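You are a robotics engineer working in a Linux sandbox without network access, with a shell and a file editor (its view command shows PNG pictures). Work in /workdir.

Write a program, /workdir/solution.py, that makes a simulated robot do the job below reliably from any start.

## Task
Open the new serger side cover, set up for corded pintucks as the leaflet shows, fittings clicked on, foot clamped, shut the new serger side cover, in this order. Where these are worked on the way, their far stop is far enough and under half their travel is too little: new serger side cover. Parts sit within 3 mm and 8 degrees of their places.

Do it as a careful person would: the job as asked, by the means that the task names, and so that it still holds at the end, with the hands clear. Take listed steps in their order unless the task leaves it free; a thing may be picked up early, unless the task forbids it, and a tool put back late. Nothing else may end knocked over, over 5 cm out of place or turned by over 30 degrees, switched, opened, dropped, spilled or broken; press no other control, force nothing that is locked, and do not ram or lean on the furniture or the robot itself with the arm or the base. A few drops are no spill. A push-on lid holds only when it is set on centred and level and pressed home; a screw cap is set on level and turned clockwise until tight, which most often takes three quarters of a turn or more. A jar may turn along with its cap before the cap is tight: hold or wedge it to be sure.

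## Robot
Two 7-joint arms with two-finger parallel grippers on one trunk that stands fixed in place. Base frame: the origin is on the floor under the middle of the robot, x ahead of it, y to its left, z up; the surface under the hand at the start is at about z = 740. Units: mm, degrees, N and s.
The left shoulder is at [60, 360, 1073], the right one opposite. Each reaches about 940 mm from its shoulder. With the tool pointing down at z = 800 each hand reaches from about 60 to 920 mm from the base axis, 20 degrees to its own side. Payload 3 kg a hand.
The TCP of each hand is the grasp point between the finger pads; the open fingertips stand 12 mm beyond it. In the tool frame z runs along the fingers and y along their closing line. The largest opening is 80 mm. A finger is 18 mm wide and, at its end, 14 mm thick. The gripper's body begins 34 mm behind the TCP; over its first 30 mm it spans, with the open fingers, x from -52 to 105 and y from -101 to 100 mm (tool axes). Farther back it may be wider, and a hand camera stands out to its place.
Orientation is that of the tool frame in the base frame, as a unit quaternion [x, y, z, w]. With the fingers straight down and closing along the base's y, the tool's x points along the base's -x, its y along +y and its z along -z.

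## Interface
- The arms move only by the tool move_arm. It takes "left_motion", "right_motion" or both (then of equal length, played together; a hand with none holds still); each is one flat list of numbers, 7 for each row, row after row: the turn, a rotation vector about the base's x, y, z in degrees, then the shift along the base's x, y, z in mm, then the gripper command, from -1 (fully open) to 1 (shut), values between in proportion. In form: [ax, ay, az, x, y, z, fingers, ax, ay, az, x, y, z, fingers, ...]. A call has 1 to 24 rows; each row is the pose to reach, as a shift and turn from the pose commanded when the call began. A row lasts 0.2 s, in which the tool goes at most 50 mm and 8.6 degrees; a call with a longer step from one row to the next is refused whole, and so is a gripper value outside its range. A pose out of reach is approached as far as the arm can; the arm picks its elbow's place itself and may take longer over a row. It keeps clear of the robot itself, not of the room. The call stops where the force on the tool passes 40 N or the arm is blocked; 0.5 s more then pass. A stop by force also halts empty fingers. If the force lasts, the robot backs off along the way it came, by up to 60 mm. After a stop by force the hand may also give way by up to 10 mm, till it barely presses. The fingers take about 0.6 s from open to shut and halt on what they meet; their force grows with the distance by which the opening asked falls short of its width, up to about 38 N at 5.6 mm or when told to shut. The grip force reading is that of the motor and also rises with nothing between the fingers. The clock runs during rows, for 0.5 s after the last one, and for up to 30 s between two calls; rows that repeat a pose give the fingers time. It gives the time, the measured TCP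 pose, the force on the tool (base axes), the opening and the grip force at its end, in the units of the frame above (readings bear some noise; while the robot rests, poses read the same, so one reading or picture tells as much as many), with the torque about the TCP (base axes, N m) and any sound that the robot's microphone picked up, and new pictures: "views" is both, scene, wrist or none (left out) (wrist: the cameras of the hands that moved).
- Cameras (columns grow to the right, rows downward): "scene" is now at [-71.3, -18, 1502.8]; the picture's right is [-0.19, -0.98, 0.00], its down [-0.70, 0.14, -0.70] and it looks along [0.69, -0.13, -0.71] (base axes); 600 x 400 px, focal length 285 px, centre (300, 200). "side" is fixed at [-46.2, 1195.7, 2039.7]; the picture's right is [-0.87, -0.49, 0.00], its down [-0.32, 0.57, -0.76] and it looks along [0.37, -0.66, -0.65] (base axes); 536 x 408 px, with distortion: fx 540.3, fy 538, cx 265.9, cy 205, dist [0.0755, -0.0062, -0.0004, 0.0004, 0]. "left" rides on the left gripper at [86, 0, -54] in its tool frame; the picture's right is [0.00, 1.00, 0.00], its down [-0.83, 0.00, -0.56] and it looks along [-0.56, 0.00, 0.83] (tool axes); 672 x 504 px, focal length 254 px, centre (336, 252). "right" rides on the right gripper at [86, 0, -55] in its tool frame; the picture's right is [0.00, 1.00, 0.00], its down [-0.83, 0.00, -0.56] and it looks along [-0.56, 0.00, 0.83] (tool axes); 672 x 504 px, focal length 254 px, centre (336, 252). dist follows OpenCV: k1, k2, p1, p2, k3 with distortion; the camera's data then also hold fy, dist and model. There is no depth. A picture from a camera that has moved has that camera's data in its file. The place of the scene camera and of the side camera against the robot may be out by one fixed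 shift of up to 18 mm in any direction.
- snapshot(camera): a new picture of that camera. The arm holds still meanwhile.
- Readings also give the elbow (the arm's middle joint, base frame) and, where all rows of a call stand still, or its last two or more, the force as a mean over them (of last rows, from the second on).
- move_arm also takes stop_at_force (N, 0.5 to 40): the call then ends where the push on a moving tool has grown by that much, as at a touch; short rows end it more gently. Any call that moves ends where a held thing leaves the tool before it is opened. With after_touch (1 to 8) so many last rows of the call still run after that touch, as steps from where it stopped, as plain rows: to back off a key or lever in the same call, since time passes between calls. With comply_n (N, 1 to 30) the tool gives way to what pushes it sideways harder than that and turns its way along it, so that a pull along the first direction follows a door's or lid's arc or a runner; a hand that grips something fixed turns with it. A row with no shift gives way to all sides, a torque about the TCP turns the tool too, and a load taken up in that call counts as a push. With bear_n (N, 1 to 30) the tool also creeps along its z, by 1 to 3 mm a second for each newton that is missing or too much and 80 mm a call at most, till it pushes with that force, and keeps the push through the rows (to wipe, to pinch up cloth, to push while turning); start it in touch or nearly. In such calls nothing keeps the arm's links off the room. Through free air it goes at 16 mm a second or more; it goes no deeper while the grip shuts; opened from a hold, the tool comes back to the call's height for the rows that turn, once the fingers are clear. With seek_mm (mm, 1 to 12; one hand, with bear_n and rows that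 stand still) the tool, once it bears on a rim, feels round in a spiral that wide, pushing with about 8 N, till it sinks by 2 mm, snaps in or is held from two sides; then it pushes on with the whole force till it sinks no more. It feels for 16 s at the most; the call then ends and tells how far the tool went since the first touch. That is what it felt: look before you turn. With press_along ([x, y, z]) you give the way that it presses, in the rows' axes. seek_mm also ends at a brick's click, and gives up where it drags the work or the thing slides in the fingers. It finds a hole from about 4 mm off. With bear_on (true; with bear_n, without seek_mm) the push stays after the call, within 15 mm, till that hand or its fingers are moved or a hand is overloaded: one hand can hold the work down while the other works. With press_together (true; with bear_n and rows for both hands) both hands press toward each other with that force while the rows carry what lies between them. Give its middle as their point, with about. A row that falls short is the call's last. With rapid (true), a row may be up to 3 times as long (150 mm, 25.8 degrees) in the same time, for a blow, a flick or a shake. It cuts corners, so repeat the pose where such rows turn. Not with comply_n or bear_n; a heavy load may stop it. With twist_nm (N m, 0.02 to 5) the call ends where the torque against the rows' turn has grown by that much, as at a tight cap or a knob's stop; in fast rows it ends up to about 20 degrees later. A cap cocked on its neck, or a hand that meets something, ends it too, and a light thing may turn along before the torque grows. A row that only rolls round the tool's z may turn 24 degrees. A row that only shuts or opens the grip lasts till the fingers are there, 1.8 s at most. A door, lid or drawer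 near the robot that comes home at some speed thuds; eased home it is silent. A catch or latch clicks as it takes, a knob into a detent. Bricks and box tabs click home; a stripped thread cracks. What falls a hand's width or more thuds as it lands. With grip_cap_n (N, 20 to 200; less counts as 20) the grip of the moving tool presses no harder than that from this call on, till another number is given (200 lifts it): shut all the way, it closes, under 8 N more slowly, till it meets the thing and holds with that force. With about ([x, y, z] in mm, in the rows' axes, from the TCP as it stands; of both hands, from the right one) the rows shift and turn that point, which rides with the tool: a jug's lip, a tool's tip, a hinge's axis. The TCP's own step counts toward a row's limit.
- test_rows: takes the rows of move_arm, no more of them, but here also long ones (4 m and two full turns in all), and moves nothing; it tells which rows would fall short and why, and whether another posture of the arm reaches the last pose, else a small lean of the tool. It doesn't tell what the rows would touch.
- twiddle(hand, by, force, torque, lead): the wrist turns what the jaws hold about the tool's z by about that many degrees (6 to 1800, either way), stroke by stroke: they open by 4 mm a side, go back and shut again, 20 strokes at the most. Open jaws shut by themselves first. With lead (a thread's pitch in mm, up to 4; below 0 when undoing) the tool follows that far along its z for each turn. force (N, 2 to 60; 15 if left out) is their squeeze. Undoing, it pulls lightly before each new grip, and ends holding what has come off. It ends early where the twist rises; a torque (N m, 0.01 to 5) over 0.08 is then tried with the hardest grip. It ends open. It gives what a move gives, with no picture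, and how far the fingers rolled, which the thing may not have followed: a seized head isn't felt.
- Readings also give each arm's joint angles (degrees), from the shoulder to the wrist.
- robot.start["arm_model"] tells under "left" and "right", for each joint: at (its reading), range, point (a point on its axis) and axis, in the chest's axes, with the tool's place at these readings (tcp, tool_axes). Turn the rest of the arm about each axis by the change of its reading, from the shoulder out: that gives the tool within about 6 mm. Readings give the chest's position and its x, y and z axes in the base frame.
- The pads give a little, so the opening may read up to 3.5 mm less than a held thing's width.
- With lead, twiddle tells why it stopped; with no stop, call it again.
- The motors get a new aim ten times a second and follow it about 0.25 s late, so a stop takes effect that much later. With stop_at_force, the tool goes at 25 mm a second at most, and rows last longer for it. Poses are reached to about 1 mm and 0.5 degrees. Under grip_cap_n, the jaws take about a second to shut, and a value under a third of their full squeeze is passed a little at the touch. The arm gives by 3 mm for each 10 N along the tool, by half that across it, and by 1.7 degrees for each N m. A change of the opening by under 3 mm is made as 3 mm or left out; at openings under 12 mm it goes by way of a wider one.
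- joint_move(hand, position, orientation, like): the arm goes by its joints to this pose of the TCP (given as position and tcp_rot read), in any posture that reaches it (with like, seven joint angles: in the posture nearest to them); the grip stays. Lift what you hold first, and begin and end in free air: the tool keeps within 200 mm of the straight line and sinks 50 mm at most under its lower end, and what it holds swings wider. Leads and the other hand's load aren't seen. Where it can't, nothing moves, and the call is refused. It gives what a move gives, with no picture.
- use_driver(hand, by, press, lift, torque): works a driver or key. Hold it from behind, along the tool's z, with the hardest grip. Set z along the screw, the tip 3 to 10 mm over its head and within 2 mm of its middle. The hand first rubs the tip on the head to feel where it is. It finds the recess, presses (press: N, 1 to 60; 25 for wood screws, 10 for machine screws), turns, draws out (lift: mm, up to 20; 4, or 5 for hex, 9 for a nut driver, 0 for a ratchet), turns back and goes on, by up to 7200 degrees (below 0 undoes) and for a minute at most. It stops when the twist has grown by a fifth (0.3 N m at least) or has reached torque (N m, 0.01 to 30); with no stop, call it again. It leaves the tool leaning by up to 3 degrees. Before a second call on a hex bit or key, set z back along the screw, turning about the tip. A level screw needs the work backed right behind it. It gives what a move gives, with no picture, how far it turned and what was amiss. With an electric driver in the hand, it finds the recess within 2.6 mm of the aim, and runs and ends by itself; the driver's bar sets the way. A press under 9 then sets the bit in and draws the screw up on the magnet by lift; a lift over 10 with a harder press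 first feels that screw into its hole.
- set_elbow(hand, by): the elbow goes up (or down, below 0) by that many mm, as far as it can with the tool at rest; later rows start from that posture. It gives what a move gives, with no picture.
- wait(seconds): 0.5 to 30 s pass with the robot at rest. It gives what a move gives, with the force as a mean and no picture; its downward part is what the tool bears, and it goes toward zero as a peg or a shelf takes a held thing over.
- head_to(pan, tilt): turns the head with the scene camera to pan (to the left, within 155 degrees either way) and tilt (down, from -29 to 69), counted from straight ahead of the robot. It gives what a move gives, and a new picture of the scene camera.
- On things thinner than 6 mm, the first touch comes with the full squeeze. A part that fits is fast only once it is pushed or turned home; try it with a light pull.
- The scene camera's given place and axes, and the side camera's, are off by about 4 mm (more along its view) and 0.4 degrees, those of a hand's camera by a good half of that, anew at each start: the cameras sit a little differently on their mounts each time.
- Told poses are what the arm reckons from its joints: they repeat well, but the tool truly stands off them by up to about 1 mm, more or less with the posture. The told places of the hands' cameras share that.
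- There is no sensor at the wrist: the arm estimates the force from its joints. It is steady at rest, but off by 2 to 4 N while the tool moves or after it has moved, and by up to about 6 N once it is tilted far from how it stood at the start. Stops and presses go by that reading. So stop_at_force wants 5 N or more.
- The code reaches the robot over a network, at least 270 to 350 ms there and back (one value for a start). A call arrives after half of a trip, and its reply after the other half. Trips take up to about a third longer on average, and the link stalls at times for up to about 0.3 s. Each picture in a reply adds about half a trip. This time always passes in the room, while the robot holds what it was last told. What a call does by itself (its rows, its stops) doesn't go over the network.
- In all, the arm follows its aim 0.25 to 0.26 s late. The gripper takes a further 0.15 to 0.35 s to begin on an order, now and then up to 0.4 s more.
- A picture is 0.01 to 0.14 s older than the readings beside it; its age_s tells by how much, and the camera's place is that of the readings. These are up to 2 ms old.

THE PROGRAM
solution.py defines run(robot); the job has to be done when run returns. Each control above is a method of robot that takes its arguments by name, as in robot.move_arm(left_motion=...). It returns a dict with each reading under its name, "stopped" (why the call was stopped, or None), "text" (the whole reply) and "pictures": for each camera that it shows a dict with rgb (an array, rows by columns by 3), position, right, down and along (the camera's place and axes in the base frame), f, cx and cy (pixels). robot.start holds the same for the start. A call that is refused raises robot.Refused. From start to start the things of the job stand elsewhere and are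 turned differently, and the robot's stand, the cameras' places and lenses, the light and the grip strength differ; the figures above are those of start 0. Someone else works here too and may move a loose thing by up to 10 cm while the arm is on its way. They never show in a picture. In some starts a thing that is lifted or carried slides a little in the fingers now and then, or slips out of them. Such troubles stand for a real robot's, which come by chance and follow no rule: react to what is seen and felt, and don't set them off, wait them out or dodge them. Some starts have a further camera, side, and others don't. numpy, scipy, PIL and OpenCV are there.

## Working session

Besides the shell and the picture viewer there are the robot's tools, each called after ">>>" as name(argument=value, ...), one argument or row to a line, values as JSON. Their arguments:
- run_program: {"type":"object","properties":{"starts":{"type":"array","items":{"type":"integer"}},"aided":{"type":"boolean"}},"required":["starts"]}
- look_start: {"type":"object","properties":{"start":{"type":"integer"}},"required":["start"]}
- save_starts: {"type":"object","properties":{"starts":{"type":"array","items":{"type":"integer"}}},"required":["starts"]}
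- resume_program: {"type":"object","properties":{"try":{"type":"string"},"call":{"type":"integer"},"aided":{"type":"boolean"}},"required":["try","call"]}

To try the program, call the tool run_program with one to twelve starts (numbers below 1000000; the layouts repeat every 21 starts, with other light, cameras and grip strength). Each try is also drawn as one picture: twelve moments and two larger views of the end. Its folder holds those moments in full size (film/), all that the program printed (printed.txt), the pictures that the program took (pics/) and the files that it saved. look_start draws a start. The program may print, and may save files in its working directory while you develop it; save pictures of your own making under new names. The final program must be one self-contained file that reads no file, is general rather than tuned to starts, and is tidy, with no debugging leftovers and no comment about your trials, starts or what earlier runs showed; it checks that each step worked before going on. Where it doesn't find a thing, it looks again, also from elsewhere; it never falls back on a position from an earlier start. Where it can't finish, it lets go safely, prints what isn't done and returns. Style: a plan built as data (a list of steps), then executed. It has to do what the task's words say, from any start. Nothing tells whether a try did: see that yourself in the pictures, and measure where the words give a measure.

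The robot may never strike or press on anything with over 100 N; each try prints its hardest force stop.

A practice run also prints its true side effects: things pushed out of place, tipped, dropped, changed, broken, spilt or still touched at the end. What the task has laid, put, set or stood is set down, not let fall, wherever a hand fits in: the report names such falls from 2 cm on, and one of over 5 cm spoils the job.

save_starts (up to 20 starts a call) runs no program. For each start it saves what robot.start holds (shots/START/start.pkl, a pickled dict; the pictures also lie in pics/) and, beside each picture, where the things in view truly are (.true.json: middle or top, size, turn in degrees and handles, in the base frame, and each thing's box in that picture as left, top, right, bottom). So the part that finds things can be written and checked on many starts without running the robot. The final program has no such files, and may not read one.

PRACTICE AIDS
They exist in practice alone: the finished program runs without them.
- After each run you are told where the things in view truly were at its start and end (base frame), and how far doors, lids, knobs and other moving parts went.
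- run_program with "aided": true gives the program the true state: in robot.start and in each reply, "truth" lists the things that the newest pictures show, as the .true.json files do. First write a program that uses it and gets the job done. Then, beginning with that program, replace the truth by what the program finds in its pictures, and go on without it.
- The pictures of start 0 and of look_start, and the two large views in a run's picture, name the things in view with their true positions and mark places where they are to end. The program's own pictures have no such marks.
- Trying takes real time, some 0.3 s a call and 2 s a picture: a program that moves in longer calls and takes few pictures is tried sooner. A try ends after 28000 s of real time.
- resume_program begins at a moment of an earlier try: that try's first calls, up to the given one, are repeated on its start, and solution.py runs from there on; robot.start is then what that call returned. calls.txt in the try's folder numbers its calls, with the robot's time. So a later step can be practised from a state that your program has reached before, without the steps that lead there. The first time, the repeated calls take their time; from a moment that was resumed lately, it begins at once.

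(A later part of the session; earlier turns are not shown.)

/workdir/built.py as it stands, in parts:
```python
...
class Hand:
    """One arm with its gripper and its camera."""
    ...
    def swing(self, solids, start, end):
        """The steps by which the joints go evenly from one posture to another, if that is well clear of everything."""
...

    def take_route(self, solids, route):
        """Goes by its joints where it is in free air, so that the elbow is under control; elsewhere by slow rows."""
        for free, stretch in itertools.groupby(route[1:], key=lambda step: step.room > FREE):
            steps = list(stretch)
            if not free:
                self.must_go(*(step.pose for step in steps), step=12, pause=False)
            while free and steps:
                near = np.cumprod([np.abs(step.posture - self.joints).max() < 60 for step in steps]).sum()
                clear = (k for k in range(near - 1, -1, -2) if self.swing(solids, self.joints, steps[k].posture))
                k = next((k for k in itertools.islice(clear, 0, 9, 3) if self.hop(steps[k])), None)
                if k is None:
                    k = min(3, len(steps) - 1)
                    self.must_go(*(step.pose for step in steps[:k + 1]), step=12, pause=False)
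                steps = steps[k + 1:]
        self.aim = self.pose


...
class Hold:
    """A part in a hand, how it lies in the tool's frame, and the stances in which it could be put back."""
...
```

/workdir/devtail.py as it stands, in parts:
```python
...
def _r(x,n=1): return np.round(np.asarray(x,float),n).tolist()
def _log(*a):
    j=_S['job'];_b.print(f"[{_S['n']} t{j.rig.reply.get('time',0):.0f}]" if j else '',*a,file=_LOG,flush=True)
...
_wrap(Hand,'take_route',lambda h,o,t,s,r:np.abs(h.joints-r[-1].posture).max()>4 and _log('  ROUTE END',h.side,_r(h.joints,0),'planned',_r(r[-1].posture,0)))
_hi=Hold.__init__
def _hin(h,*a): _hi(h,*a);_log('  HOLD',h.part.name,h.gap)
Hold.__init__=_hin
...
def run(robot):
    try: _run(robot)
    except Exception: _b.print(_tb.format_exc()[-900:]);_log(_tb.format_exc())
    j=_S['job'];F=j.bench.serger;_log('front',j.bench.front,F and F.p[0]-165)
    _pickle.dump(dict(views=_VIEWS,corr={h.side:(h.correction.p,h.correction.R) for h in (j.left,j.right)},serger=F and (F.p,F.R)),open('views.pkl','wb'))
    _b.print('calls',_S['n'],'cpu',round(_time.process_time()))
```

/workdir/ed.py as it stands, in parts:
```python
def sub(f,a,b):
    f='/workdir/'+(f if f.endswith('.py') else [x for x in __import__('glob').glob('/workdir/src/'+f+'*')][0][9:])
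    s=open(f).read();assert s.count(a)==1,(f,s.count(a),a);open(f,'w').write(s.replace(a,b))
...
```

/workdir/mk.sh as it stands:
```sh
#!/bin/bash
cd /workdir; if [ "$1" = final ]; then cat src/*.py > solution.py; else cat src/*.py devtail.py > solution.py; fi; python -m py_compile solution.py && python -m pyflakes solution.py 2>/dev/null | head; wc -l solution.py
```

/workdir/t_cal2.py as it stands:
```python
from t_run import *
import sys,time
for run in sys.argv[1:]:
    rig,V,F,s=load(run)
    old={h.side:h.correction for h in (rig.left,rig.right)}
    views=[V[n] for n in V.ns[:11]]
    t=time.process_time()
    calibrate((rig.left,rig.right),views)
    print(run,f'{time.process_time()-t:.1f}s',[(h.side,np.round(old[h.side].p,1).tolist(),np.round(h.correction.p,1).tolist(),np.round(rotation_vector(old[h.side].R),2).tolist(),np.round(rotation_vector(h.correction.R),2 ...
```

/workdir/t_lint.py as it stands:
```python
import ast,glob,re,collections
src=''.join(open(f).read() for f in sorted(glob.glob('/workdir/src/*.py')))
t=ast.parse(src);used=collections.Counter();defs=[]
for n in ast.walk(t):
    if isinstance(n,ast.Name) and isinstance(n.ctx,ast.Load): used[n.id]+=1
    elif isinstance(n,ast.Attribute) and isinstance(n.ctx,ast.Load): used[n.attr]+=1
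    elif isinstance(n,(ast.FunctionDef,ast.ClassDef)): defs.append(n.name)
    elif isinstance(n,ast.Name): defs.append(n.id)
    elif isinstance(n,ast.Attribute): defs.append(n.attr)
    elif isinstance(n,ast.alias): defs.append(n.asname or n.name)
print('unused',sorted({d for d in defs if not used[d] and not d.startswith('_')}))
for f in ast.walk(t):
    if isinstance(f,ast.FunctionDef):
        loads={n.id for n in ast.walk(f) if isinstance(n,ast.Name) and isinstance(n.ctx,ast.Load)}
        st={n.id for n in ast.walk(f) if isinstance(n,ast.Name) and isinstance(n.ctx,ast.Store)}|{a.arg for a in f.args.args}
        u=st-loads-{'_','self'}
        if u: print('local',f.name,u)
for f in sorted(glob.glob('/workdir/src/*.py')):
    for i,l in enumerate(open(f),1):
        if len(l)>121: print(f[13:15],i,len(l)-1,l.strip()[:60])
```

```bash
cd /workdir && cat src/i_stance.py && cat ed.py && cat t_state.py && cat t_sim.py
```

```text
# ---------------------------------------------------------------- choosing how to carry a part

ROOMY, GOOD, TIGHT = 12.0, 6.0, 1.0
BED_CORNER = (-102, -156, BED)
LEFT_SIDE, RIGHT_SIDE = [(-260, 120), (260, 420), (0, 220)], [(-320, -700), (260, -200), (-80, -470)]
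Stance = collections.namedtuple("Stance", "score hand spot grasp place pose loaded empty")
Stance.__doc__ = "A hand at a spot: the part's place, the tool's pose, and its ways off with and without the part."
Leg = collections.namedtuple("Leg", "merit part take leave")
NO_LEG = Leg(-np.inf, None, None, None)


class Chooser:
    """Finds the roomiest way to carry a part, as the bench stands now. With a whim, it may choose another."""

    def __init__(self, bench, hands, whim=0.0):
        self.bench, self.hands, self.whim = bench, hands, whim
        self.solids, self.named = functools.cache(bench.solids), functools.cache(bench.named)
        for method in (self.grasps, self.stance, self.ways_off, self.table_places):
            setattr(self, method.__name__, functools.cache(method))

    def grasps(self, part, spot, rough):
        """The grasps that suit a part as it rests, with the fingers no lower than the floor."""
        pose, kind = spot.poses[0], part.kind
        return [grasp.altered(dip * pose.R[2], self.whim * CHANCE.random())
                for grasp in (kind.pinches(pose.R) if rough else kind.grasps if pose.upright else kind.fall_grasps)
                if (dip := grasp.dip(pose, spot.floor(kind))) < 13]

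    def ways_off(self, part, spot):
        """Rows of shifts that free a part, the plainest first: straight up, or first aside along the table."""
        if spot.ground != ("table",):
            return [[spot.rise * Z]]
        balls, solids = carried(part.kind.balls, spot.poses[0]), self.solids(part.name, *spot.ground)
        ways = []
        for aside in [0 * Z, *rings((20, 4), (45, 4), (80, 4), (130, 4), count=12)]:
            way = [aside, aside + spot.rise * Z][not aside.any():]
            room = clearance(solids, swept(balls, shifts_along(way)), ROOMY)
            if room.min() > min(room[0], GOOD) - 1:
                ways.append((min(room[-3:].min(), GOOD) - 0.03 * np.linalg.norm(aside), way))
        return [way for _, way in sorted(ways, key=lambda pair: -pair[0])]

    @staticmethod
    def ways_clear(part, tool, opening, up):
        """The ways, up or back, by which the open hand gets clear of a part, each with the room for its palm."""
        for way in (55 * up, -55 * tool.R[:, 2]):
            bodies = swept(carried(hand_balls(opening), tool), shifts_along([way]))
            if clearance(part.kind.body, bodies).min() > 0.5:
                yield 2 * clearance(part.kind.body, bodies[:, :len(PALM)]).min(), way

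    def stance(self, hand, part, spot, grasp):
        """The roomiest stance that an arm can take at a spot with a grasp, or None."""
        up, drop = spot.poses[0].R[2], grasp.dip(spot.poses[0] @ spot.offset, spot.floor(part.kind))
        tool = (spot.offset @ grasp).shifted(drop * up)
        places = sorted((place for place in spot.poses if hand.chain.spare(place @ tool) > 2),
                        key=lambda place: abs(wrapped(heading(place.R @ tool.R[:, 1]) - 90 - hand.middle)))
        if not places or drop > 10:
            return None
        solids, ground = self.solids(part.name, *spot.ground), self.named(*spot.ground)
        own, poses = hand_balls(grasp.opening), [place @ tool for place in places]
        bodies = np.array([carried(own, pose) for pose in poses])
        bounds = np.min([clearance(solids, bodies, ROOMY), 2 * clearance(ground, bodies[:, :len(PALM)], ROOMY),
                         [hand.chain.spare(pose) for pose in poses]], axis=0) - drop / 3
        best, least = None, TIGHT
        outs = list(self.ways_clear(part, tool, grasp.opening, up)) if bounds.max() > least else []
        for k in np.argsort(-bounds.round(), kind="stable") if outs else ():
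            if bounds[k] < least + 0.5:
                break

            def roomiest(ways):
                found = (0.0, None)
                for limit, way in ways:
                    room = min(clearance(solids, swept(bodies[k], shifts_along(way)), ROOMY).min(), limit, bounds[k],
                               hand.chain.spare(poses[k].shifted(way[-1])))
                    found = (room, way) if room > found[0] else found
                    if room > bounds[k] - 2:
                        break
                return found
            score, empty = roomiest((limit, [places[k].R @ way]) for limit, way in outs)
            if score > least:
                ahead = poses[k].R[:, 2] * (1, 1, 0)
                score, loaded = roomiest((score, way) for n, way in enumerate(self.ways_off(part, spot))
                                         if n < 4 or unit(way[0]) @ ahead < -0.9 * np.linalg.norm(ahead))
            if score > least:
                way = [poses[k].shifted(by) for by in (*empty, 0 * Z, *loaded)]
                score = min(score, hand.arm_room(solids + ground, way))
            if score > least:
                best, least = Stance(score, hand, spot, grasp, places[k], poses[k], loaded, empty[0]), score
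        return best

    def leg(self, part, source, spots_for, least=-np.inf, rough=False):
        """The best single carry from the source to one of the spots that a function gives for each grasp."""
        enough = ROOMY - 1 if part.kind.is_round and source.poses[0].upright else GOOD
        best, options = NO_LEG._replace(merit=least), []
        for hand in self.hands:
            across = abs(source.poses[0].p[1] - hand.home.p[1])
            options += [(grasp.cost + spot.cost + max(0.0, across - 500) / 100, across, hand, grasp, spot)
                        for grasp in self.grasps(part, source, rough) for spot in spots_for(grasp)]
        for cost, _, hand, grasp, spot in sorted(options, key=lambda option: option[:2]):
            if best.merit >= enough - cost:
                break
            take = self.stance(hand, part, source, grasp)
            leave = take and take.score - cost > best.merit and self.stance(hand, part, spot, grasp)
            if leave and leave.score - cost > best.merit:
                best = Leg(min(take.score, leave.score) - cost, part, take, leave)
        return best if best.part else NO_LEG

    def table_places(self, part):
        """A free place on the table beside the serger, away from a part: on its side, or on both if it is on top."""
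        away, (_, v, z) = [Post(part.middle() - 100 * Z, 200, 60)], self.bench.serger.local(part.middle())
        sides = [LEFT_SIDE, RIGHT_SIDE][::1 if v > -100 else -1][:1 + (z > BED)]
        return [self.bench.free_places(*side, away)[0] for side in sides]

    def stops(self, part, R, step=15):
        """Spots where a part can be put down on its way, turned so: on the bed's corner and on the table."""
        kind, stops = part.kind, []
        for point, ground in [(self.bench.serger.at(BED_CORNER), "bed")] * (kind is not BAR) + [
                (place, "table") for place in self.table_places(part)]:
            poses = all_round(kind.resting(R, point), point, step)
            rooms = clearance(self.solids(part.name, ground), [carried(kind.balls, pose) for pose in poses])
            if rooms.max() > GOOD and np.linalg.norm(part.middle() - point) > 60:
                stops.append(Spot([pose for pose, room in zip(poses, rooms) if room > GOOD], (ground,), 25))
        return stops

    def way_stops(self, part):
        """Stops that leave a part standing or lying as it is; one for each yaw, where that matters."""
        for R in [np.eye(3)] if part.pose.upright and part.kind is not BAR else part.kind.falls:
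            if part.kind.any_yaw(R):
                yield from self.stops(part, R)
            else:
                for stop in self.stops(part, R, 45):
                    yield from (Spot([pose], stop.ground, stop.rise) for pose in stop.poses)

    def direct(self, part, source, targets, least):
        """The best single carry to a target or, for a fallen part, to where it stands again."""
        if source.poses[0].upright or part.kind is BAR:
            return self.leg(part, source, lambda grasp: targets, least)
        stops = self.stops(part, np.eye(3))

        def leaning(grasp):
            axis = unit(np.cross(Z, grasp.R[:, 2]) + 1e-6 * grasp.R[:, 1])
            tilt, most = math.degrees(math.acos(-grasp.R[2, 2])), np.hypot(*axis[:2] * part.kind.steady) + 0.1
            for lean in {0, *(vec(0.4, 0.7, 1) * most // 10 * 10)}:
                if tilt - lean < 105:
                    cost = 4 * lean / most + max(0, tilt - lean - 65) / 12
                    yield from (stop.leaning(part.kind.resting(turn(axis, lean), 0 * Z), cost) for stop in stops)
        return self.leg(part, source, leaning, least)

    def first_leg(self, parts, targets):
        """The first leg of the best way to bring one of the parts on, directly or by way of a stop."""
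        sources, best = {part: self.bench.spot_of(part) for part in parts}, NO_LEG
        for part, source in sources.items():
            best = max(best, self.direct(part, source, targets, best.merit), key=lambda leg: leg.merit)
        for part, source in sources.items():
            for stop in self.way_stops(part) if source.rise else ():
                if best.merit >= GOOD - 2 - 3 * (not part.pose.upright):
                    return best
                leg = self.leg(part, source, lambda grasp: [stop], best.merit + 2)
                if leg.part and (onward := self.direct(part, stop, targets, best.merit + 2)).part:
                    best = leg._replace(merit=min(leg.merit, onward.merit) - 1.5)
        return best

    def next_leg(self, parts, targets):
        """The next carry on the way of one of the parts to a target; it may only make room, or pull it clear."""
        parts = [part for part in parts if part.located().pose.upright] or parts[:1]
        leg = self.first_leg(parts, targets)
        room, part = leg.take.score if leg.part else 0.0, leg.part or parts[0]
        near = {other: np.linalg.norm(other.middle() - part.middle()) for other in self.bench.parts.values()
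                if other.loose and other.kind.is_round and other.pose and other not in parts}
        neighbours = [other for other in sorted(near, key=near.get)[:4] if near[other] < 250]
        for group in [[other] for other in neighbours] + [neighbours] if room < GOOD / 2 and neighbours else ():
            freed = Chooser(self.bench.lacking(group), self.hands).first_leg(parts, targets)
            for other in group if freed.part and freed.take.score > room + 2 else ():
                aside = self.aside(other, part)
                if aside.merit > 0:
                    return aside
        if room < 2 * TIGHT:
            stops = self.stops(part, part.pose.R)[::-1]
            clear = self.leg(part, self.bench.spot_of(part), lambda grasp: stops, rough=True)
            leg = clear if clear.part and clear.take.score > room else leg
        if leg.part is None:
            raise Trouble(f"no hand can bring the {part.name} to its place")
        return leg

    def aside(self, part, other):
        """The best carry of a part to a free place on the table, away from another one."""
        places = self.bench.free_places(*RIGHT_SIDE, [Post(other.pose.p, 100, 130)])[:4]
        spots = [Spot(all_round(part.kind.resting(part.pose.R, place), place, 15), ("table",), 160) for place in places]
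        return self.leg(part, self.bench.spot_of(part), lambda grasp: spots)

    def ways_down(self, hand, part, grasp):
        """The stances in which a hand can put down what it holds: standing, or else lying."""
        for R in [np.eye(3)] * (part.kind is not BAR) + part.kind.falls:
            yield from filter(None, (self.stance(hand, part, stop, grasp) for stop in self.stops(part, R)[::-1]))
def sub(f,a,b):
    f='/workdir/'+(f if f.endswith('.py') else [x for x in __import__('glob').glob('/workdir/src/'+f+'*')][0][9:])
    s=open(f).read();assert s.count(a)==1,(f,s.count(a),a);open(f,'w').write(s.replace(a,b))
def between(f,a,b,new):
    """replace from the start of a up to (not including) b"""
    f='/workdir/'+(f if f.endswith('.py') else [x for x in __import__('glob').glob('/workdir/src/'+f+'*')][0][9:])
    s=open(f).read();assert s.count(a)==1,(f,s.count(a),a);i=s.index(a);j=s.index(b,i+1) if b else len(s);open(f,'w').write(s[:i]+new+s[j:])
"""job=state('041_start12',30): offline job from a saved state"""
import sys,os,glob
sys.path.insert(0,'/workdir');os.chdir('/workdir')
from t_run import *
import built,pickle,zlib,base64
def state(run,n):
    s=int(run.split('start')[1]);st=pickle.loads(zlib.decompress(base64.b64decode(open(f'runs/{run}/state_{n}.b64').read())))
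    j=Job(Fake(s%21))
    def un(x):
        if type(x) is tuple and x and type(x[0]) is str and x[0] in('POSE','PART','HAND'): return Pose(*x[1:]) if x[0]=='POSE' else j.parts[x[1]] if x[0]=='PART' else getattr(j,x[1])
        if isinstance(x,dict): return {k:un(v) for k,v in x.items()}
        if type(x) in (list,tuple): return type(x)(un(v) for v in x)
        return x
    vars(j.bench).update(un(st['bench']));j.bench.bare=None if st['bare'] is None else st['bare']*1.0
    if len(st['heights']): j.bench.clutter=[Relief(grid(*REACH,10),st['heights']*1.0)];j.bench.clutter[0].heights=st['heights']
    for k,v in st['parts'].items(): vars(j.parts[k]).update(un(v))
    for h in (j.left,j.right):
        h.correction=un(st['hands'][h.side]['correction']);h.pose=h.aim=h.home;h.joints=h.rest
    return j
def worst(b,balls,*without):
    return sorted((round(float(clearance(v,balls,60.)),1),k) for k,v in b.things().items() if k not in without and v)[:3]
"""kinematic Monte Carlo of fallen parts: t_sim.py seed0 seed1 [names]"""
from t_choose import *
import built
LOG=[]
def play(h,poses,**k):
    for P in sweep([h.aim,*poses],25,8)[1:]:
        r=h.chain.follow([P],h.joints)
        if not len(r): h.rig.halt='out of reach';h.aim=h.pose;LOG.append('REACH');return False
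        h.joints=r[0,0];h.pose=h.aim=P
    h.rig.halt=None
    if h.opening>0: h.gap=h.opening
    return True
def hop(h,s): h.joints=s.posture;h.pose=h.aim=s.pose;return True
def close_on(w,h,what,gap,*a): h.opening=0;h.gap=gap
def touch(h,goal,*a): h.go(goal);return 0.0
Hand.play,Hand.hop,Hand.look,Hand.touch,Hand.press=play,hop,lambda h:None,touch,lambda h:h.rig.sounds.append('heard: snap') or True
Worker.close_on=close_on;Worker.review=lambda w,v:v;Bench.measure=lambda *a,**k:True;Hold.check=lambda h:None
Worker.inspect=lambda w,p:None;Worker.search=lambda w:None
Worker.set_down=lambda w,goal,*a:(w.hold.hand.go(goal),0.0)[1]
Worker.into_mast=lambda w,l:w.set_down(w.hold.tool_for(l))
_nl=Chooser.next_leg
def nl(c,parts,T):
    leg=_nl(c,parts,T);LOG.append(('ASIDE' if leg.part not in parts else '')+told(leg)+('' if leg.leave.spot in T else '@'+leg.leave.spot.ground[0][0]+'u'*(not leg.leave.place.upright)));return leg
Chooser.next_leg=nl
def job_at(s,k,b=None):
    j=Job(Fake(s));b=j.bench=bench_of(s);j.parts=b.parts;j.first_views=[1];j.rig.table_edge=b.serger.p[0]-165
    for h in (j.left,j.right): h.pose=h.aim=h.home;h.joints=h.rest
    for i,(names,pin,h) in enumerate(JOBS[:k]):
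        p=b.parts[names[i-2] if names==H else names[0]];p.pose=targets(b,names,pin,h)[0].poses[0];p.loose=i<2
    if k>=2:
        b.cover=55
        for n,q in (('foot',FOOT_SEAT),('guide',GUIDE_SEAT)): b.parts[n].pose=b.serger@q;b.parts[n].loose=False
    return j
def fall(j,k,rng):
    b=j.bench;names,pin,h=JOBS[k];p=b.parts[names[k-2] if names==H else names[0]];kind=p.kind
    a,c=p.middle(),targets(b,names,pin,h)[0].poses[0].p;solids=b.solids(p.name,'table')
    R=np.eye(3) if rng.random()<0.4 and kind is not BAR else kind.falls[rng.integers(len(kind.falls)) if rng.random()<0.5 else 0]
    aim=a+(c-a)*np.clip(rng.uniform(-0.2,1),0,1)
    for t in range(500):
        q=(aim+rng.normal(0,55+t/3,3))*(1,1,0);z=b.floor_at(q+1200*Z)
        if z>TABLE and (rng.random()<0.6 or b.floor_at(q+1200*Z+(15,15,0))!=z or b.floor_at(q+1200*Z-(15,15,0))!=z or kind is BAR): continue
        pose=kind.resting(turn(Z,rng.uniform(0,360))@R,q+z*Z)
        if q[0]>b.serger.p[0]-150 and clearance(solids,carried(kind.balls,pose.shifted(1.5*Z)))>0.5: break
    p.pose=pose;return p
def action(j,k):
    names,pin,h=JOBS[k]
    if pin is not None: return (Job.mount,names,pin,h,names==('cap',))
    return (Job.lay,names[0],h) if h is not None else (Job.turn_bar,)
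def case(seed,ks=None):
    rng=np.random.default_rng(seed);s=int(rng.integers(21));k=int(rng.choice(ks or range(11)));j=job_at(s,k);p=fall(j,k,rng)
    if JOBS[k][0]==H:
        for n in H:
            if n!=p.name: j.parts[n].loose=False
    return j,s,k,p
if __name__=='__main__':
    built.TRIES=3;built.print=lambda t:t.startswith('trouble') and LOG.append('{'+t.split(': ')[-1][:34]+'}')
    ks=[int(x) for x in sys.argv[2].split(',')] if sys.argv[2:] and sys.argv[2]!='-' else None
    for seed in eval(sys.argv[1]):
        j,s,k,p=case(seed,ks);LOG.clear();t=time.time();F=j.bench.serger
        head=f"{seed} s{s} {p.name} {np.round(F.local(p.middle())).astype(int).tolist()} L{math.degrees(math.acos(p.pose.R[2,2])):.0f}"
        ok=built.carry_out(j,'',*action(j,k))
        print('ok  ' if ok else 'FAIL',head,' '.join(x for i,x in enumerate(LOG) if x not in LOG[:i] or x[0]!='{'),f'{time.time()-t:.0f}s',flush=True)
```

```bash
cd /workdir && cat src/c_scene.py && cat src/h_bench.py
```

```text
# ---------------------------------------------------------------- things in the way

def joined(a, b):
    """The signed distance to a corner, from the signed distances to its two faces."""
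    return np.hypot(np.maximum(a, 0), np.maximum(b, 0)) + np.minimum(np.maximum(a, b), 0)


class Solid:
    """Something that fills part of the box of the given half sizes round its frame's origin."""

    def __init__(self, frame, half):
        self.frame, self.half = frame, vec(*half)
        reach = np.abs(frame.R) @ self.half
        self.low, self.high = frame.p - reach, frame.p + reach

    def moved(self, pose):
        other = copy.copy(self)
        Solid.__init__(other, pose @ self.frame, self.half)
        return other

    def corners(self):
        return self.frame.at(corners(-self.half, self.half))


class Block(Solid):
    """A box between two corners, its edges along y rounded."""

    def __init__(self, low, high, rounding=0.0):
        super().__init__(Pose((vec(*low) + high) / 2), (vec(*high) - low) / 2)
        self.rounding = rounding

    def distance(self, points):
        d = np.abs(self.frame.local(points)) - self.half
        return joined(joined(d[..., 0] + self.rounding, d[..., 2] + self.rounding) - self.rounding, d[..., 1])

    def balls(self):
        return carried(ball_box(-self.half, self.half, min(*self.half, 4), 10), self.frame)


class Post(Solid):
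    """A cylinder or cone on its foot."""

    def __init__(self, foot, height, radius, top_radius=None):
        self.radii = radius, top_radius or radius
        super().__init__(Pose(vec(*foot) + height / 2 * Z), (max(self.radii), max(self.radii), height / 2))

    def radius(self, z):
        return np.interp(z, (-self.half[2], self.half[2]), self.radii)

    def distance(self, points):
        x, y, z = np.moveaxis(self.frame.local(points), -1, 0)
        return joined(np.hypot(x, y) - self.radius(z), np.abs(z) - self.half[2])

    def balls(self):
        size = min(*self.half, 3)
        heights = np.linspace(size - self.half[2], self.half[2] - size, math.ceil((self.half[2] - size) / 6) + 1)
        points = rings(*[(self.radius(z) - size, z) for z in heights], count=1 if self.half[0] <= size else 14)
        return np.c_[self.frame.at(points), np.full(len(points), size)]


class Relief:
    """Things of no known shape, given as heights over a grid on the table."""

    def __init__(self, cells, heights):
        self.spacing = cells[1, 0, 0] - cells[0, 0, 0]
        self.low, self.high = cells[0, 0] + TABLE * Z, cells[-1, -1] + max(heights.max(), TABLE) * Z
        levels = np.arange(TABLE, self.high[2] + 80, self.spacing)
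        self.field = ndimage.distance_transform_edt(levels > heights[..., None], self.spacing) - self.spacing / 2

    def distance(self, points):
        return ndimage.map_coordinates(self.field, (points - self.low).T / self.spacing, order=1, mode="nearest")


class Balls:
    """A body made of balls."""

    def __init__(self, balls):
        self.balls = balls
        self.low, self.high = (balls[:, :3] - balls[:, 3:]).min(0), (balls[:, :3] + balls[:, 3:]).max(0)

    def distance(self, points):
        return (np.linalg.norm(points[:, None] - self.balls[:, :3], axis=-1) - self.balls[:, 3]).min(1)


def clearance(solids, balls, enough=40.0):
    """The least distance from balls (one set, or a stack of sets) to the solids."""
    balls = np.asarray(balls)
    flat = balls.reshape(-1, 4)
    least = np.full(len(flat), enough)
    low, high = flat[:, :3] - flat[:, 3:] - enough, flat[:, :3] + flat[:, 3:] + enough
    lowest, highest = low.min(0, initial=np.inf), high.max(0, initial=-np.inf)
    for solid in solids:
        if (solid.low < highest).all() and (solid.high > lowest).all():
            near = np.flatnonzero(((low < solid.high) & (high > solid.low)).all(1))
            least[near] = np.minimum(least[near], solid.distance(flat[near, :3]) - flat[near, 3])
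    return least.reshape(balls.shape[:-1]).min(-1)


def distances(solids, points, enough=40.0):
    """The distance from each of the points to the solids."""
    return clearance(solids, np.insert(points, 3, 0, axis=-1)[..., None, :], enough)


# ---------------------------------------------------------------- what stands where

REACH = (vec(150, -1100), vec(1150, 900))
SURE = 0.62


def around(centre, radius, spacing):
    places = grid(centre[:2] - radius, centre[:2] + radius, spacing).reshape(-1, 3)
    return places[np.linalg.norm((places - centre)[:, :2], axis=1) <= radius]


def crossings(found):
    """The points in the room that matched pixels show."""
    points = [np.empty((0, 3))]
    for a, here, b, there in found:
        rays_a, rays_b = a.rays(here), b.rays(there)
        across = np.cross(rays_a, rays_b)
        good = (np.abs(passing(a, here, b, there)) < 0.6) & (np.linalg.norm(across, axis=1) > 0.15)
        depths = np.sum(np.cross(b.pose.p - a.pose.p, rays_b) * across, 1) / (np.sum(across ** 2, 1) + 1e-9)
        points.append((a.pose.p + rays_a * depths[:, None])[good & (depths > 0)])
    return np.vstack(points)


def in_stand(bar):
    return bar.upright and bar.p[2] < TABLE + 25


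def fit_in_stand(views, stand):
    """Fits the wooden stand, then the thread bar in it, which leans a little toward its long arm: (support, pose)."""
    near = [stand.shifted(by) for by in (0 * Z, *rings((5, 0), (10, 0), count=5))]
    stands, stand = best_fit(views, STAND.shape, near, STAND.leeway(stand), reaches=(5, 3, 2, 1.5))
    score, pose = best_fit(views, BAR_IN_STAND, [stand @ Pose(10 * Z, turn(Y, 0.5))], (0.1, 0.1, 0.1, 0.1, 0.1, 3),
                           reaches=(6, 4, 3, 2, 2))
    return score * (stands > SURE), pose


def tees(points, count=6):
    """The poses of the thread bar in which it best follows a cloud of points, from threes of them drawn at random."""
    if len(points) < 30:
        return []
    a, b, c = points[CHANCE.integers(len(points), size=(3, 20000))]
    along = unit(b - a + 1e-6)
    joints = a + along * np.sum((c - a) * along, 1, keepdims=True)
    stem, span, *arms = (np.linalg.norm(run, axis=1) for run in (joints - c, b - a, a - joints, b - joints))
    fitting = (stem > 50) & (stem < 180) & (span > 70) & (np.maximum(*arms) < 175)
    along, joints, up = along[fitting], joints[fitting], unit((joints - c)[fitting])
    probes = joints[:, None] + np.concatenate([along[:, None] * np.linspace(-85, 165, 18)[:, None],
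                                               up[:, None] * np.linspace(-170, -15, 12)[:, None]], 1)
    scores = np.maximum(1 - cKDTree(points).query(probes, distance_upper_bound=10)[0] / 10, 0).mean(1)
    return [placed(np.c_[along[k], np.cross(up[k], along[k]), up[k]], joints[k], 174 * Z)
            for k in np.argsort(-scores)[:count]]


class Spot:
    """The poses in which a part rests or may rest somewhere, the things under it, and the lift that frees it.

    The offset is where it is let go, in its own frame at rest: higher or at a lean, where no hand fits in else.
    """

    def __init__(self, poses, ground, rise, cost=0.0, offset=ORIGIN):
        self.poses, self.ground, self.rise, self.cost, self.offset = poses, ground, rise, cost, offset

    def floor(self, kind):
        """How low the fingers may go. They keep off a tape that may lie on the table, except for the flat foot."""
        return {"bed": BED, "deck": DECK}.get(self.ground[0], TABLE + 2 * (kind is not FOOT)) - 0.5

    def raised(self, by):
        return Spot(self.poses, self.ground, self.rise - by, 6 + by / 15, Pose(by * Z))

    def leaning(self, offset, cost):
        return Spot(self.poses, self.ground, self.rise, self.cost + cost, offset)


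class Bench:
    """The serger, its parts and all else on the table, as last seen."""

    def __init__(self):
        kinds = {"guide": GUIDE, "foot": FOOT, "reel": REEL, "cap": CAP, "bar": BAR, "stand": STAND,
                 **{f"holder {k}": HOLDER for k in (1, 2, 3)},
                 **{f"{colour} cone": cone_kind(colour) for colour in ("orange", "yellow", "blue")}}
        self.parts = {name: Part(name, kind) for name, kind in kinds.items()}
        self.serger, self.plate, self.cover = None, None, 0.0
        self.clutter, self.bare, self.front = [], None, REACH[0][0]

    def cover_frame(self, angle):
        return self.serger @ Pose(HINGE, turn(X, -angle))

    def things(self):
        """The solids of everything, by name."""
        things = {"table": [Block((*REACH[0], TABLE - 40), (*REACH[1], TABLE))], "clutter": self.clutter}
        if self.serger:
            things.update({name: [solid.moved(self.serger)] for name, solid in SERGER_BODY.items()})
            things.update({name: [solid.moved(self.cover_frame(self.cover))] for name, solid in COVER_BODY.items()})
        return {**things, **{name: part.solids() for name, part in self.parts.items() if part.pose}}

    def solids(self, *without):
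        return [solid for name, solids in self.things().items() if name not in without for solid in solids]

    def named(self, *names):
        return [solid for name, solids in self.things().items() if name in names for solid in solids]

    def lacking(self, parts):
        other = copy.copy(self)
        other.parts = {name: part for name, part in self.parts.items() if part not in parts}
        return other

    def spot_of(self, part):
        pose, kind = part.located().pose, part.kind
        height, poses = kind.lowest(pose), all_round(pose, part.middle(), 5) if kind.any_yaw(pose.R) else [pose]
        if kind is BAR and pose.upright:
            return Spot(poses, ("stand", "table"), 75) if in_stand(pose) else Spot(poses, ("mast",), 0)
        if height < BED - 10:
            return Spot(poses, ("table",), 160 if kind.is_round else 45)
        if height < DECK - 10:
            return Spot(poses, ("bed", "cover top"), 12)
        pins = [k for k, pin in enumerate(PINS) if np.linalg.norm(self.serger.local(pose.p)[:2] - pin) < 6]
        return Spot(poses, self.seat(pins[0], height).ground if pins else ("deck",), max(PIN_TOP + 10 - height, 20))

    def seat(self, pin, height):
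        """The spot on one of the pins, over whatever is on it already."""
        pose = self.serger @ level(*PINS[pin], height)
        below = [name for name, part in self.parts.items()
                 if not part.loose and np.linalg.norm((part.middle() - pose.p)[:2]) < 10]
        return Spot(all_round(pose, pose.p, 5), (f"pin {pin}", "deck", *below), PIN_TOP + 10 - height)

    def free_places(self, low, high, wanted, avoid=()):
        """Places on bare table between two corners, the free ones near the wanted one first."""
        places = grid(low, high, 20).reshape(-1, 3) + TABLE * Z
        points = self.serger.at(places)
        bare = ndimage.map_coordinates(self.bare, (points[:, :2] - REACH[0]).T / 10, order=1)
        room = distances([*self.solids("table"), *avoid], points + 30 * Z, 110.0)
        scores = np.minimum(3 * bare, room) - 0.1 * np.linalg.norm(places[:, :2] - wanted, axis=1)
        return points[np.argsort(-scores)][:12]

    def find_serger(self, views):
        """From its red label, with its front turned any way toward the robot."""
        label, rough = Shape([LABEL]), Shape([LABEL], SERGER.edges)
        for pose, in likely(views, label, [level(0, 0, 0)], grid(*REACH, 5).reshape(-1, 3), 8):
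            starts = [spun(pose, yaw, pose.at(label.middle)) for yaw in range(-72, 73, 8)]
            _, pose = best_fit(views, rough, starts, (10, 10, 0, 0, 0, 5), reaches=(10, 6, 3))
            pose, shares = fit(views, SERGER, pose, (5, 5, 0, 0, 0, 2))
            if support(shares) > SURE:
                self.serger = pose
                return
        raise Trouble("the serger isn't to be seen")

    def sightings(self, kind, views, places, turns, heights, count=6):
        """Where a kind of part seems to rest over the places, in these turns: (support, pose), the best first."""
        found, machine = [], self.named(*SERGER_BODY, *COVER_BODY)
        for R, height in itertools.product(turns, heights):
            ledges = self.named("deck") if height > BED else self.named("bed", "cover top")
            raised = distances(ledges, places + (np.clip(height, BED, DECK) - 4) * Z) < 0
            attitudes = kind.attitudes(R, height)
            groups = likely(views, kind.shape, attitudes, places[raised == (height >= BED)], count)
            found += search(views, kind.shape, groups, kind.leeway(attitudes[0]), machine)
        return sorted(found, key=lambda pair: -pair[0] - 0.04 * pair[1].upright)

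    def candidates(self, part, views, places, fallen=False):
        """The poses in which a part seems to rest over the places, where no other one is; the likeliest first."""
        kind, upright, centre, places = part.kind, [np.eye(3)], places.mean(0), places[places[:, 0] > self.front]
        if kind is BAR:
            stands = self.sightings(STAND, views, places, upright, [TABLE], 10)[:4]
            found = [self.refit(part, views, stand @ level(0, 0, 10, yaw)) for _, stand in stands for yaw in (0, 180)]
            found += self.stray_bars(views, places) if fallen else []
        else:
            found = self.sightings(kind, views, places, upright, kind.heights)
            if fallen:
                found += self.sightings(kind, views, places, kind.falls, [TABLE], 4)
                found += self.sightings(kind, views, places, upright + kind.falls, [BED, DECK], 2)
                found += [self.refit(part, views, self.serger @ level(*pin, z)) for pin, z in self.seats(kind)]
        if part.pose:
            found.append(self.refit(part, views, part.pose))
        others = [other.middle() for other in self.parts.values()
                  if other.pose and other is not part and other.kind is not STAND]
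        poses = []
        for score, pose in sorted(found, key=lambda pair: 3e-4 * np.linalg.norm((pair[1].p - centre)[:2]) * fallen -
                                  pair[0] - 0.04 * pair[1].upright):
            middle = pose.at(kind.shape.middle)
            if score > SURE and all(np.linalg.norm(middle - other) > 20 for other in others):
                poses.append(pose)
                others.append(middle)
        return poses

    def find(self, part, views, places, fallen=False):
        poses = self.candidates(part, views, places, fallen)
        if poses:
            self.note(part, poses[0])
        return bool(poses)

    def note(self, part, pose):
        part.pose = pose
        if part.kind is BAR and in_stand(pose):
            self.parts["stand"].pose = level(*pose.p[:2], TABLE, pose.yaw)

    @staticmethod
    def seats(kind):
        """The pins that a kind of part goes on, and how high it sits there."""
        if kind in (REEL, CAP):
            return [(PINS[3], DECK + 36 * (kind is CAP))]
        return [(pin, DECK + 4 * (kind is not HOLDER)) for pin in PINS[:3] if kind.is_round]

    def stray_bars(self, views, places):
        """Where the thread bar seems to be: in the mast, or anywhere among what is new in the views."""
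        in_mast = [self.serger @ level(*MAST, MAST_TOP - BAR_DEPTH, yaw) for yaw in range(0, 360, 10)]
        found = [best_fit(views, BAR.shape, in_mast, (0.5, 0.5, 1, 0.5, 0.5, 5), reaches=(8, 4, 2, 2))]
        for pose in tees(self.novelties(views, places)):
            near = [view for view in views if view.shows(view.project(pose.at(150 * Z)))]
            score, pose = best_fit(near, BAR.shape, [pose], (5, 5, 5, 3, 3, 3), reaches=(6, 4, 3, 2, 1.5))
            fall = max(BAR.falls, key=lambda R: R[2] @ pose.R[2])
            flat = BAR.resting(turn(Z, pose.yaw) @ fall, vec(*pose.at(BAR.shape.middle)[:2], TABLE))
            found.append((score - 0.1, pose))
            found.append(best_fit(near, BAR.shape, [flat], BAR.leeway(flat), reaches=(6, 4, 3, 2, 1.5)))
        return found

    def novelties(self, views, places):
        """Points over the places that several views show as new, apart from the things that are known."""
        cells = (places[:, None] + np.arange(TABLE + 4, MAST_TOP + 100, 5)[:, None] * Z).reshape(-1, 3)
        votes, known = np.zeros(len(cells), np.int8), self.named(*self.parts, *COVER_BODY)
        for view in (view for view in views if "new" in view.masks):
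            votes += view.shows(view.project(cells), view.masks["new"] & ~view.covered_by(known))
        return cells[votes >= 4][distances(self.solids("table", "clutter"), cells[votes >= 4]) > 0]

    def floor_at(self, point):
        """How high the top is that lies under a point."""
        return next((top for top, names in ((DECK, ["deck"]), (BED, ["bed", "cover top"]))
                     if point[2] > top and distances(self.named(*names), vec(*point[:2], top - 4)) < 0), TABLE)

    def find_all(self, views):
        """Finds the serger, and then the parts as they stand at first: the foot is near the guide."""
        self.find_serger(views)
        guide = self.parts["guide"]
        for part in self.parts.values():
            areas = [(self.serger.at((0, -200, 0)), radius, 5) for radius in (560, 800)]
            if part.kind is FOOT:
                areas = [(guide.pose.p, radius, 2.5) for radius in (80, 180) if guide.pose]
            if part.kind is not STAND:
                any(self.find(part, views, around(*area)) for area in areas)

    def lies_open(self, part, view):
        """Whether a view should show the part, if it is still where it was."""
        points = part.pose.at(part.kind.shape.corners)
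        return (view.shows(view.project(points)).mean() > 0.85 and np.linalg.norm(view.pose.p - part.pose.p) < 450 and
                in_sight(view, points.mean(0), self.solids(part.name, "table", "stand", "clutter"), 6))

    @staticmethod
    def refit(part, views, pose, reaches=(12, 6, 3, 2, 2)):
        if part.kind is BAR and in_stand(pose):
            return fit_in_stand(views, level(*pose.p[:2], TABLE, pose.yaw))
        leeway = (0.5, 0.5, 1, 0.5, 0.5, 5) if part.kind is BAR and pose.upright else part.kind.leeway(pose)
        return best_fit(views, part.kind.shape, [pose], leeway, reaches=reaches)

    def measure(self, part, views, reaches=(12, 6, 3, 2, 2), least=SURE):
        """Fits a part anew where it was last seen. False if it isn't there; views level with it tell only that."""
        score, pose = self.refit(part, views, part.pose, reaches)
        in_mast = part.kind is BAR and pose.upright and not in_stand(pose)
        if max(abs(unit(view.pose.p - pose.at(174 * in_mast * Z))[2]) for view in views) < 0.3:
            return score > least and np.linalg.norm(pose.p - part.pose.p) < 10
        if score > least:
            self.note(part, pose)
        return score > least

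    def review(self, view):
        """Follows up the loose parts that a view no longer shows in their places. Returns their names."""
        moved = []
        for part in self.parts.values():
            if part.loose and part.pose and part.kind.is_round and self.lies_open(part, view):
                before, (colour, points) = part.pose, part.kind.shape.pieces[0]
                if view.tinted(colour, before.at(0.8 * points + 0.2 * points.mean(0))).mean() < 0.45:
                    if not (self.measure(part, [view]) or self.find(part, [view], around(before.p, 130, 4))):
                        part.unplace()
                    if part.pose and np.linalg.norm(part.pose.p - before.p) < 6:
                        part.pose = before
                    else:
                        moved.append(part.name)
        return moved

    def find_plate(self, view):
        """Notes the serger's frame as one close view of the needle plate shows it."""
        frame, shares = fit([view], PLATE, self.serger, (2, 2, 1, 0, 0, 0.5), reaches=(5, 3, 2, 1.5))
        self.plate = frame if support(shares) > SURE else self.serger

    def map_clutter(self, views, found):
        """Maps what else stands on the table: by where no bare top is seen, and by matched pixels."""
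        cells, known = grid(*REACH, 10), self.solids("table", "clutter")
        levels = TABLE + np.arange(0, 230, 12.0)
        points = cells[:, :, None] + levels[:, None] * Z
        bare, filled = np.zeros((2, *points.shape[:-1]))
        for view in views:
            free, rgb = view.clear & ~view.covered_by(known), view.raw / view.white
            plain = (rgb.min(-1) > 0.45) & (np.ptp(rgb, axis=-1) < 0.2 * rgb.max(-1))
            pixels = view.project(points)
            bare += view.shows(pixels, plain & free)
            filled += view.shows(pixels, ~plain & free)
        table = ndimage.binary_opening((bare[..., 0] >= 2) & (bare[..., 0] > 2 * filled[..., 0]), iterations=2)
        hidden = bare[..., 0] + filled[..., 0] < 2
        top = ndimage.binary_fill_holes(ndimage.binary_closing(table | hidden, iterations=4))
        stacked = np.cumprod((filled >= 2) & (filled > 2.5 * bare), -1).sum(-1) * ndimage.binary_erosion(top)
        heights = ndimage.grey_dilation(np.where(stacked > 3, TABLE + 12.0 * stacked, 0), 3)
        spots = crossings(found)
        spots = spots[(spots[:, 2] > TABLE + 25) & (spots[:, 2] < MAST_TOP) &
                      ((spots[:, :2] > REACH[0]) & (spots[:, :2] < REACH[1])).all(1)]
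        spots = spots[distances(known, spots) > 20]
        spots = spots[cKDTree(spots).query_ball_point(spots, 30, return_length=True) >= 6]
        printed = np.zeros_like(heights)
        np.maximum.at(printed, tuple(np.int32((spots[:, :2] - REACH[0]) / 10 + 0.5).T), spots[:, 2] + 25)
        disc = np.linalg.norm(grid((-3, -3), (3, 3), 1), axis=-1) < 3.3
        beside_known = distances(known, cells + (TABLE + 20) * Z, 60.0) < 50
        heights = np.maximum(heights * ~beside_known, ndimage.grey_dilation(printed, footprint=disc))
        self.clutter, self.bare = [Relief(cells, heights)], ndimage.distance_transform_edt(table, 10)
        self.front = cells[table][:, 0].min()
```

```bash
cd /workdir && export OMP_NUM_THREADS=1 && python - <<'E'
from ed import *
sub('d_','''    def take_route(self, solids, route):
''','''    def within_hop(self, steps):
        """How many of the steps a hop may span: the closer it passes things, the shorter, lest it stray."""
        postures, rooms = np.array([step.posture for step in steps]), [step.room for step in steps]
        short = np.abs(postures - postures[0]).max(1) < 2 * np.minimum.accumulate(rooms) - 20
        return np.cumprod(short & (np.abs(postures - self.joints).max(1) < 60)).sum()

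    def take_route(self, solids, route):
''')
sub('d_','''                near = np.cumprod([np.abs(step.posture - self.joints).max() < 60 for step in steps]).sum()
                clear = (k for k in range(near - 1, -1, -2) if self.swing(solids, self.joints, steps[k].posture))
''','''                near = range(self.within_hop(steps) - 1, -1, -2)
                clear = (k for k in near if self.swing(solids, self.joints, steps[k].posture))
''')
sub('devtail.py','''_hi=Hold.__init__
''','''_HOPS=[];_hop=Hand.hop
def _hp(h,step):
    q0,t0=h.joints,h.rig.reply.get('time',0);ok=None
    try:
        ok=_hop(h,step);return ok
    finally:
        _HOPS.append(dict(n=_S['n'],side=h.side,q0=q0,like=step.posture,q1=h.joints,t0=t0,t1=h.rig.reply.get('time',0),ok=ok,room=step.room,text=h.rig.reply['text'] if ok and np.abs(h.joints-step.posture).max()>4 else ''))
        if ok and np.abs(h.joints-step.posture).max()>4: _log('  HOP OFF',h.side,_r(q0,0),'->',_r(h.joints,0),'like',_r(step.posture,0),'room',round(step.room))
Hand.hop=_hp
_hi=Hold.__init__
''')
sub('devtail.py',"dict(views=_VIEWS,","dict(hops=_HOPS,views=_VIEWS,")
E
./mk.sh && python t_lint.py
timeout 200 python t_sim.py "range(4)" 2>&1 | tail -5
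```

```text
2639 solution.py
unused []
ok   0 s17 blue cone [17, -428, 801] L0 R-40(12s,11) 3s
FAIL 1 s9 yellow cone [264, -281, 761] L96 {no hand can bring the yellow cone } 1s
ok   2 s17 holder 1 [-46, -384, 762] L0 R30(12,4) 8s
ok   3 s17 foot [-18, 35, 743] L0 ~L30(5s,5)@t L30(5,6) 4s
```

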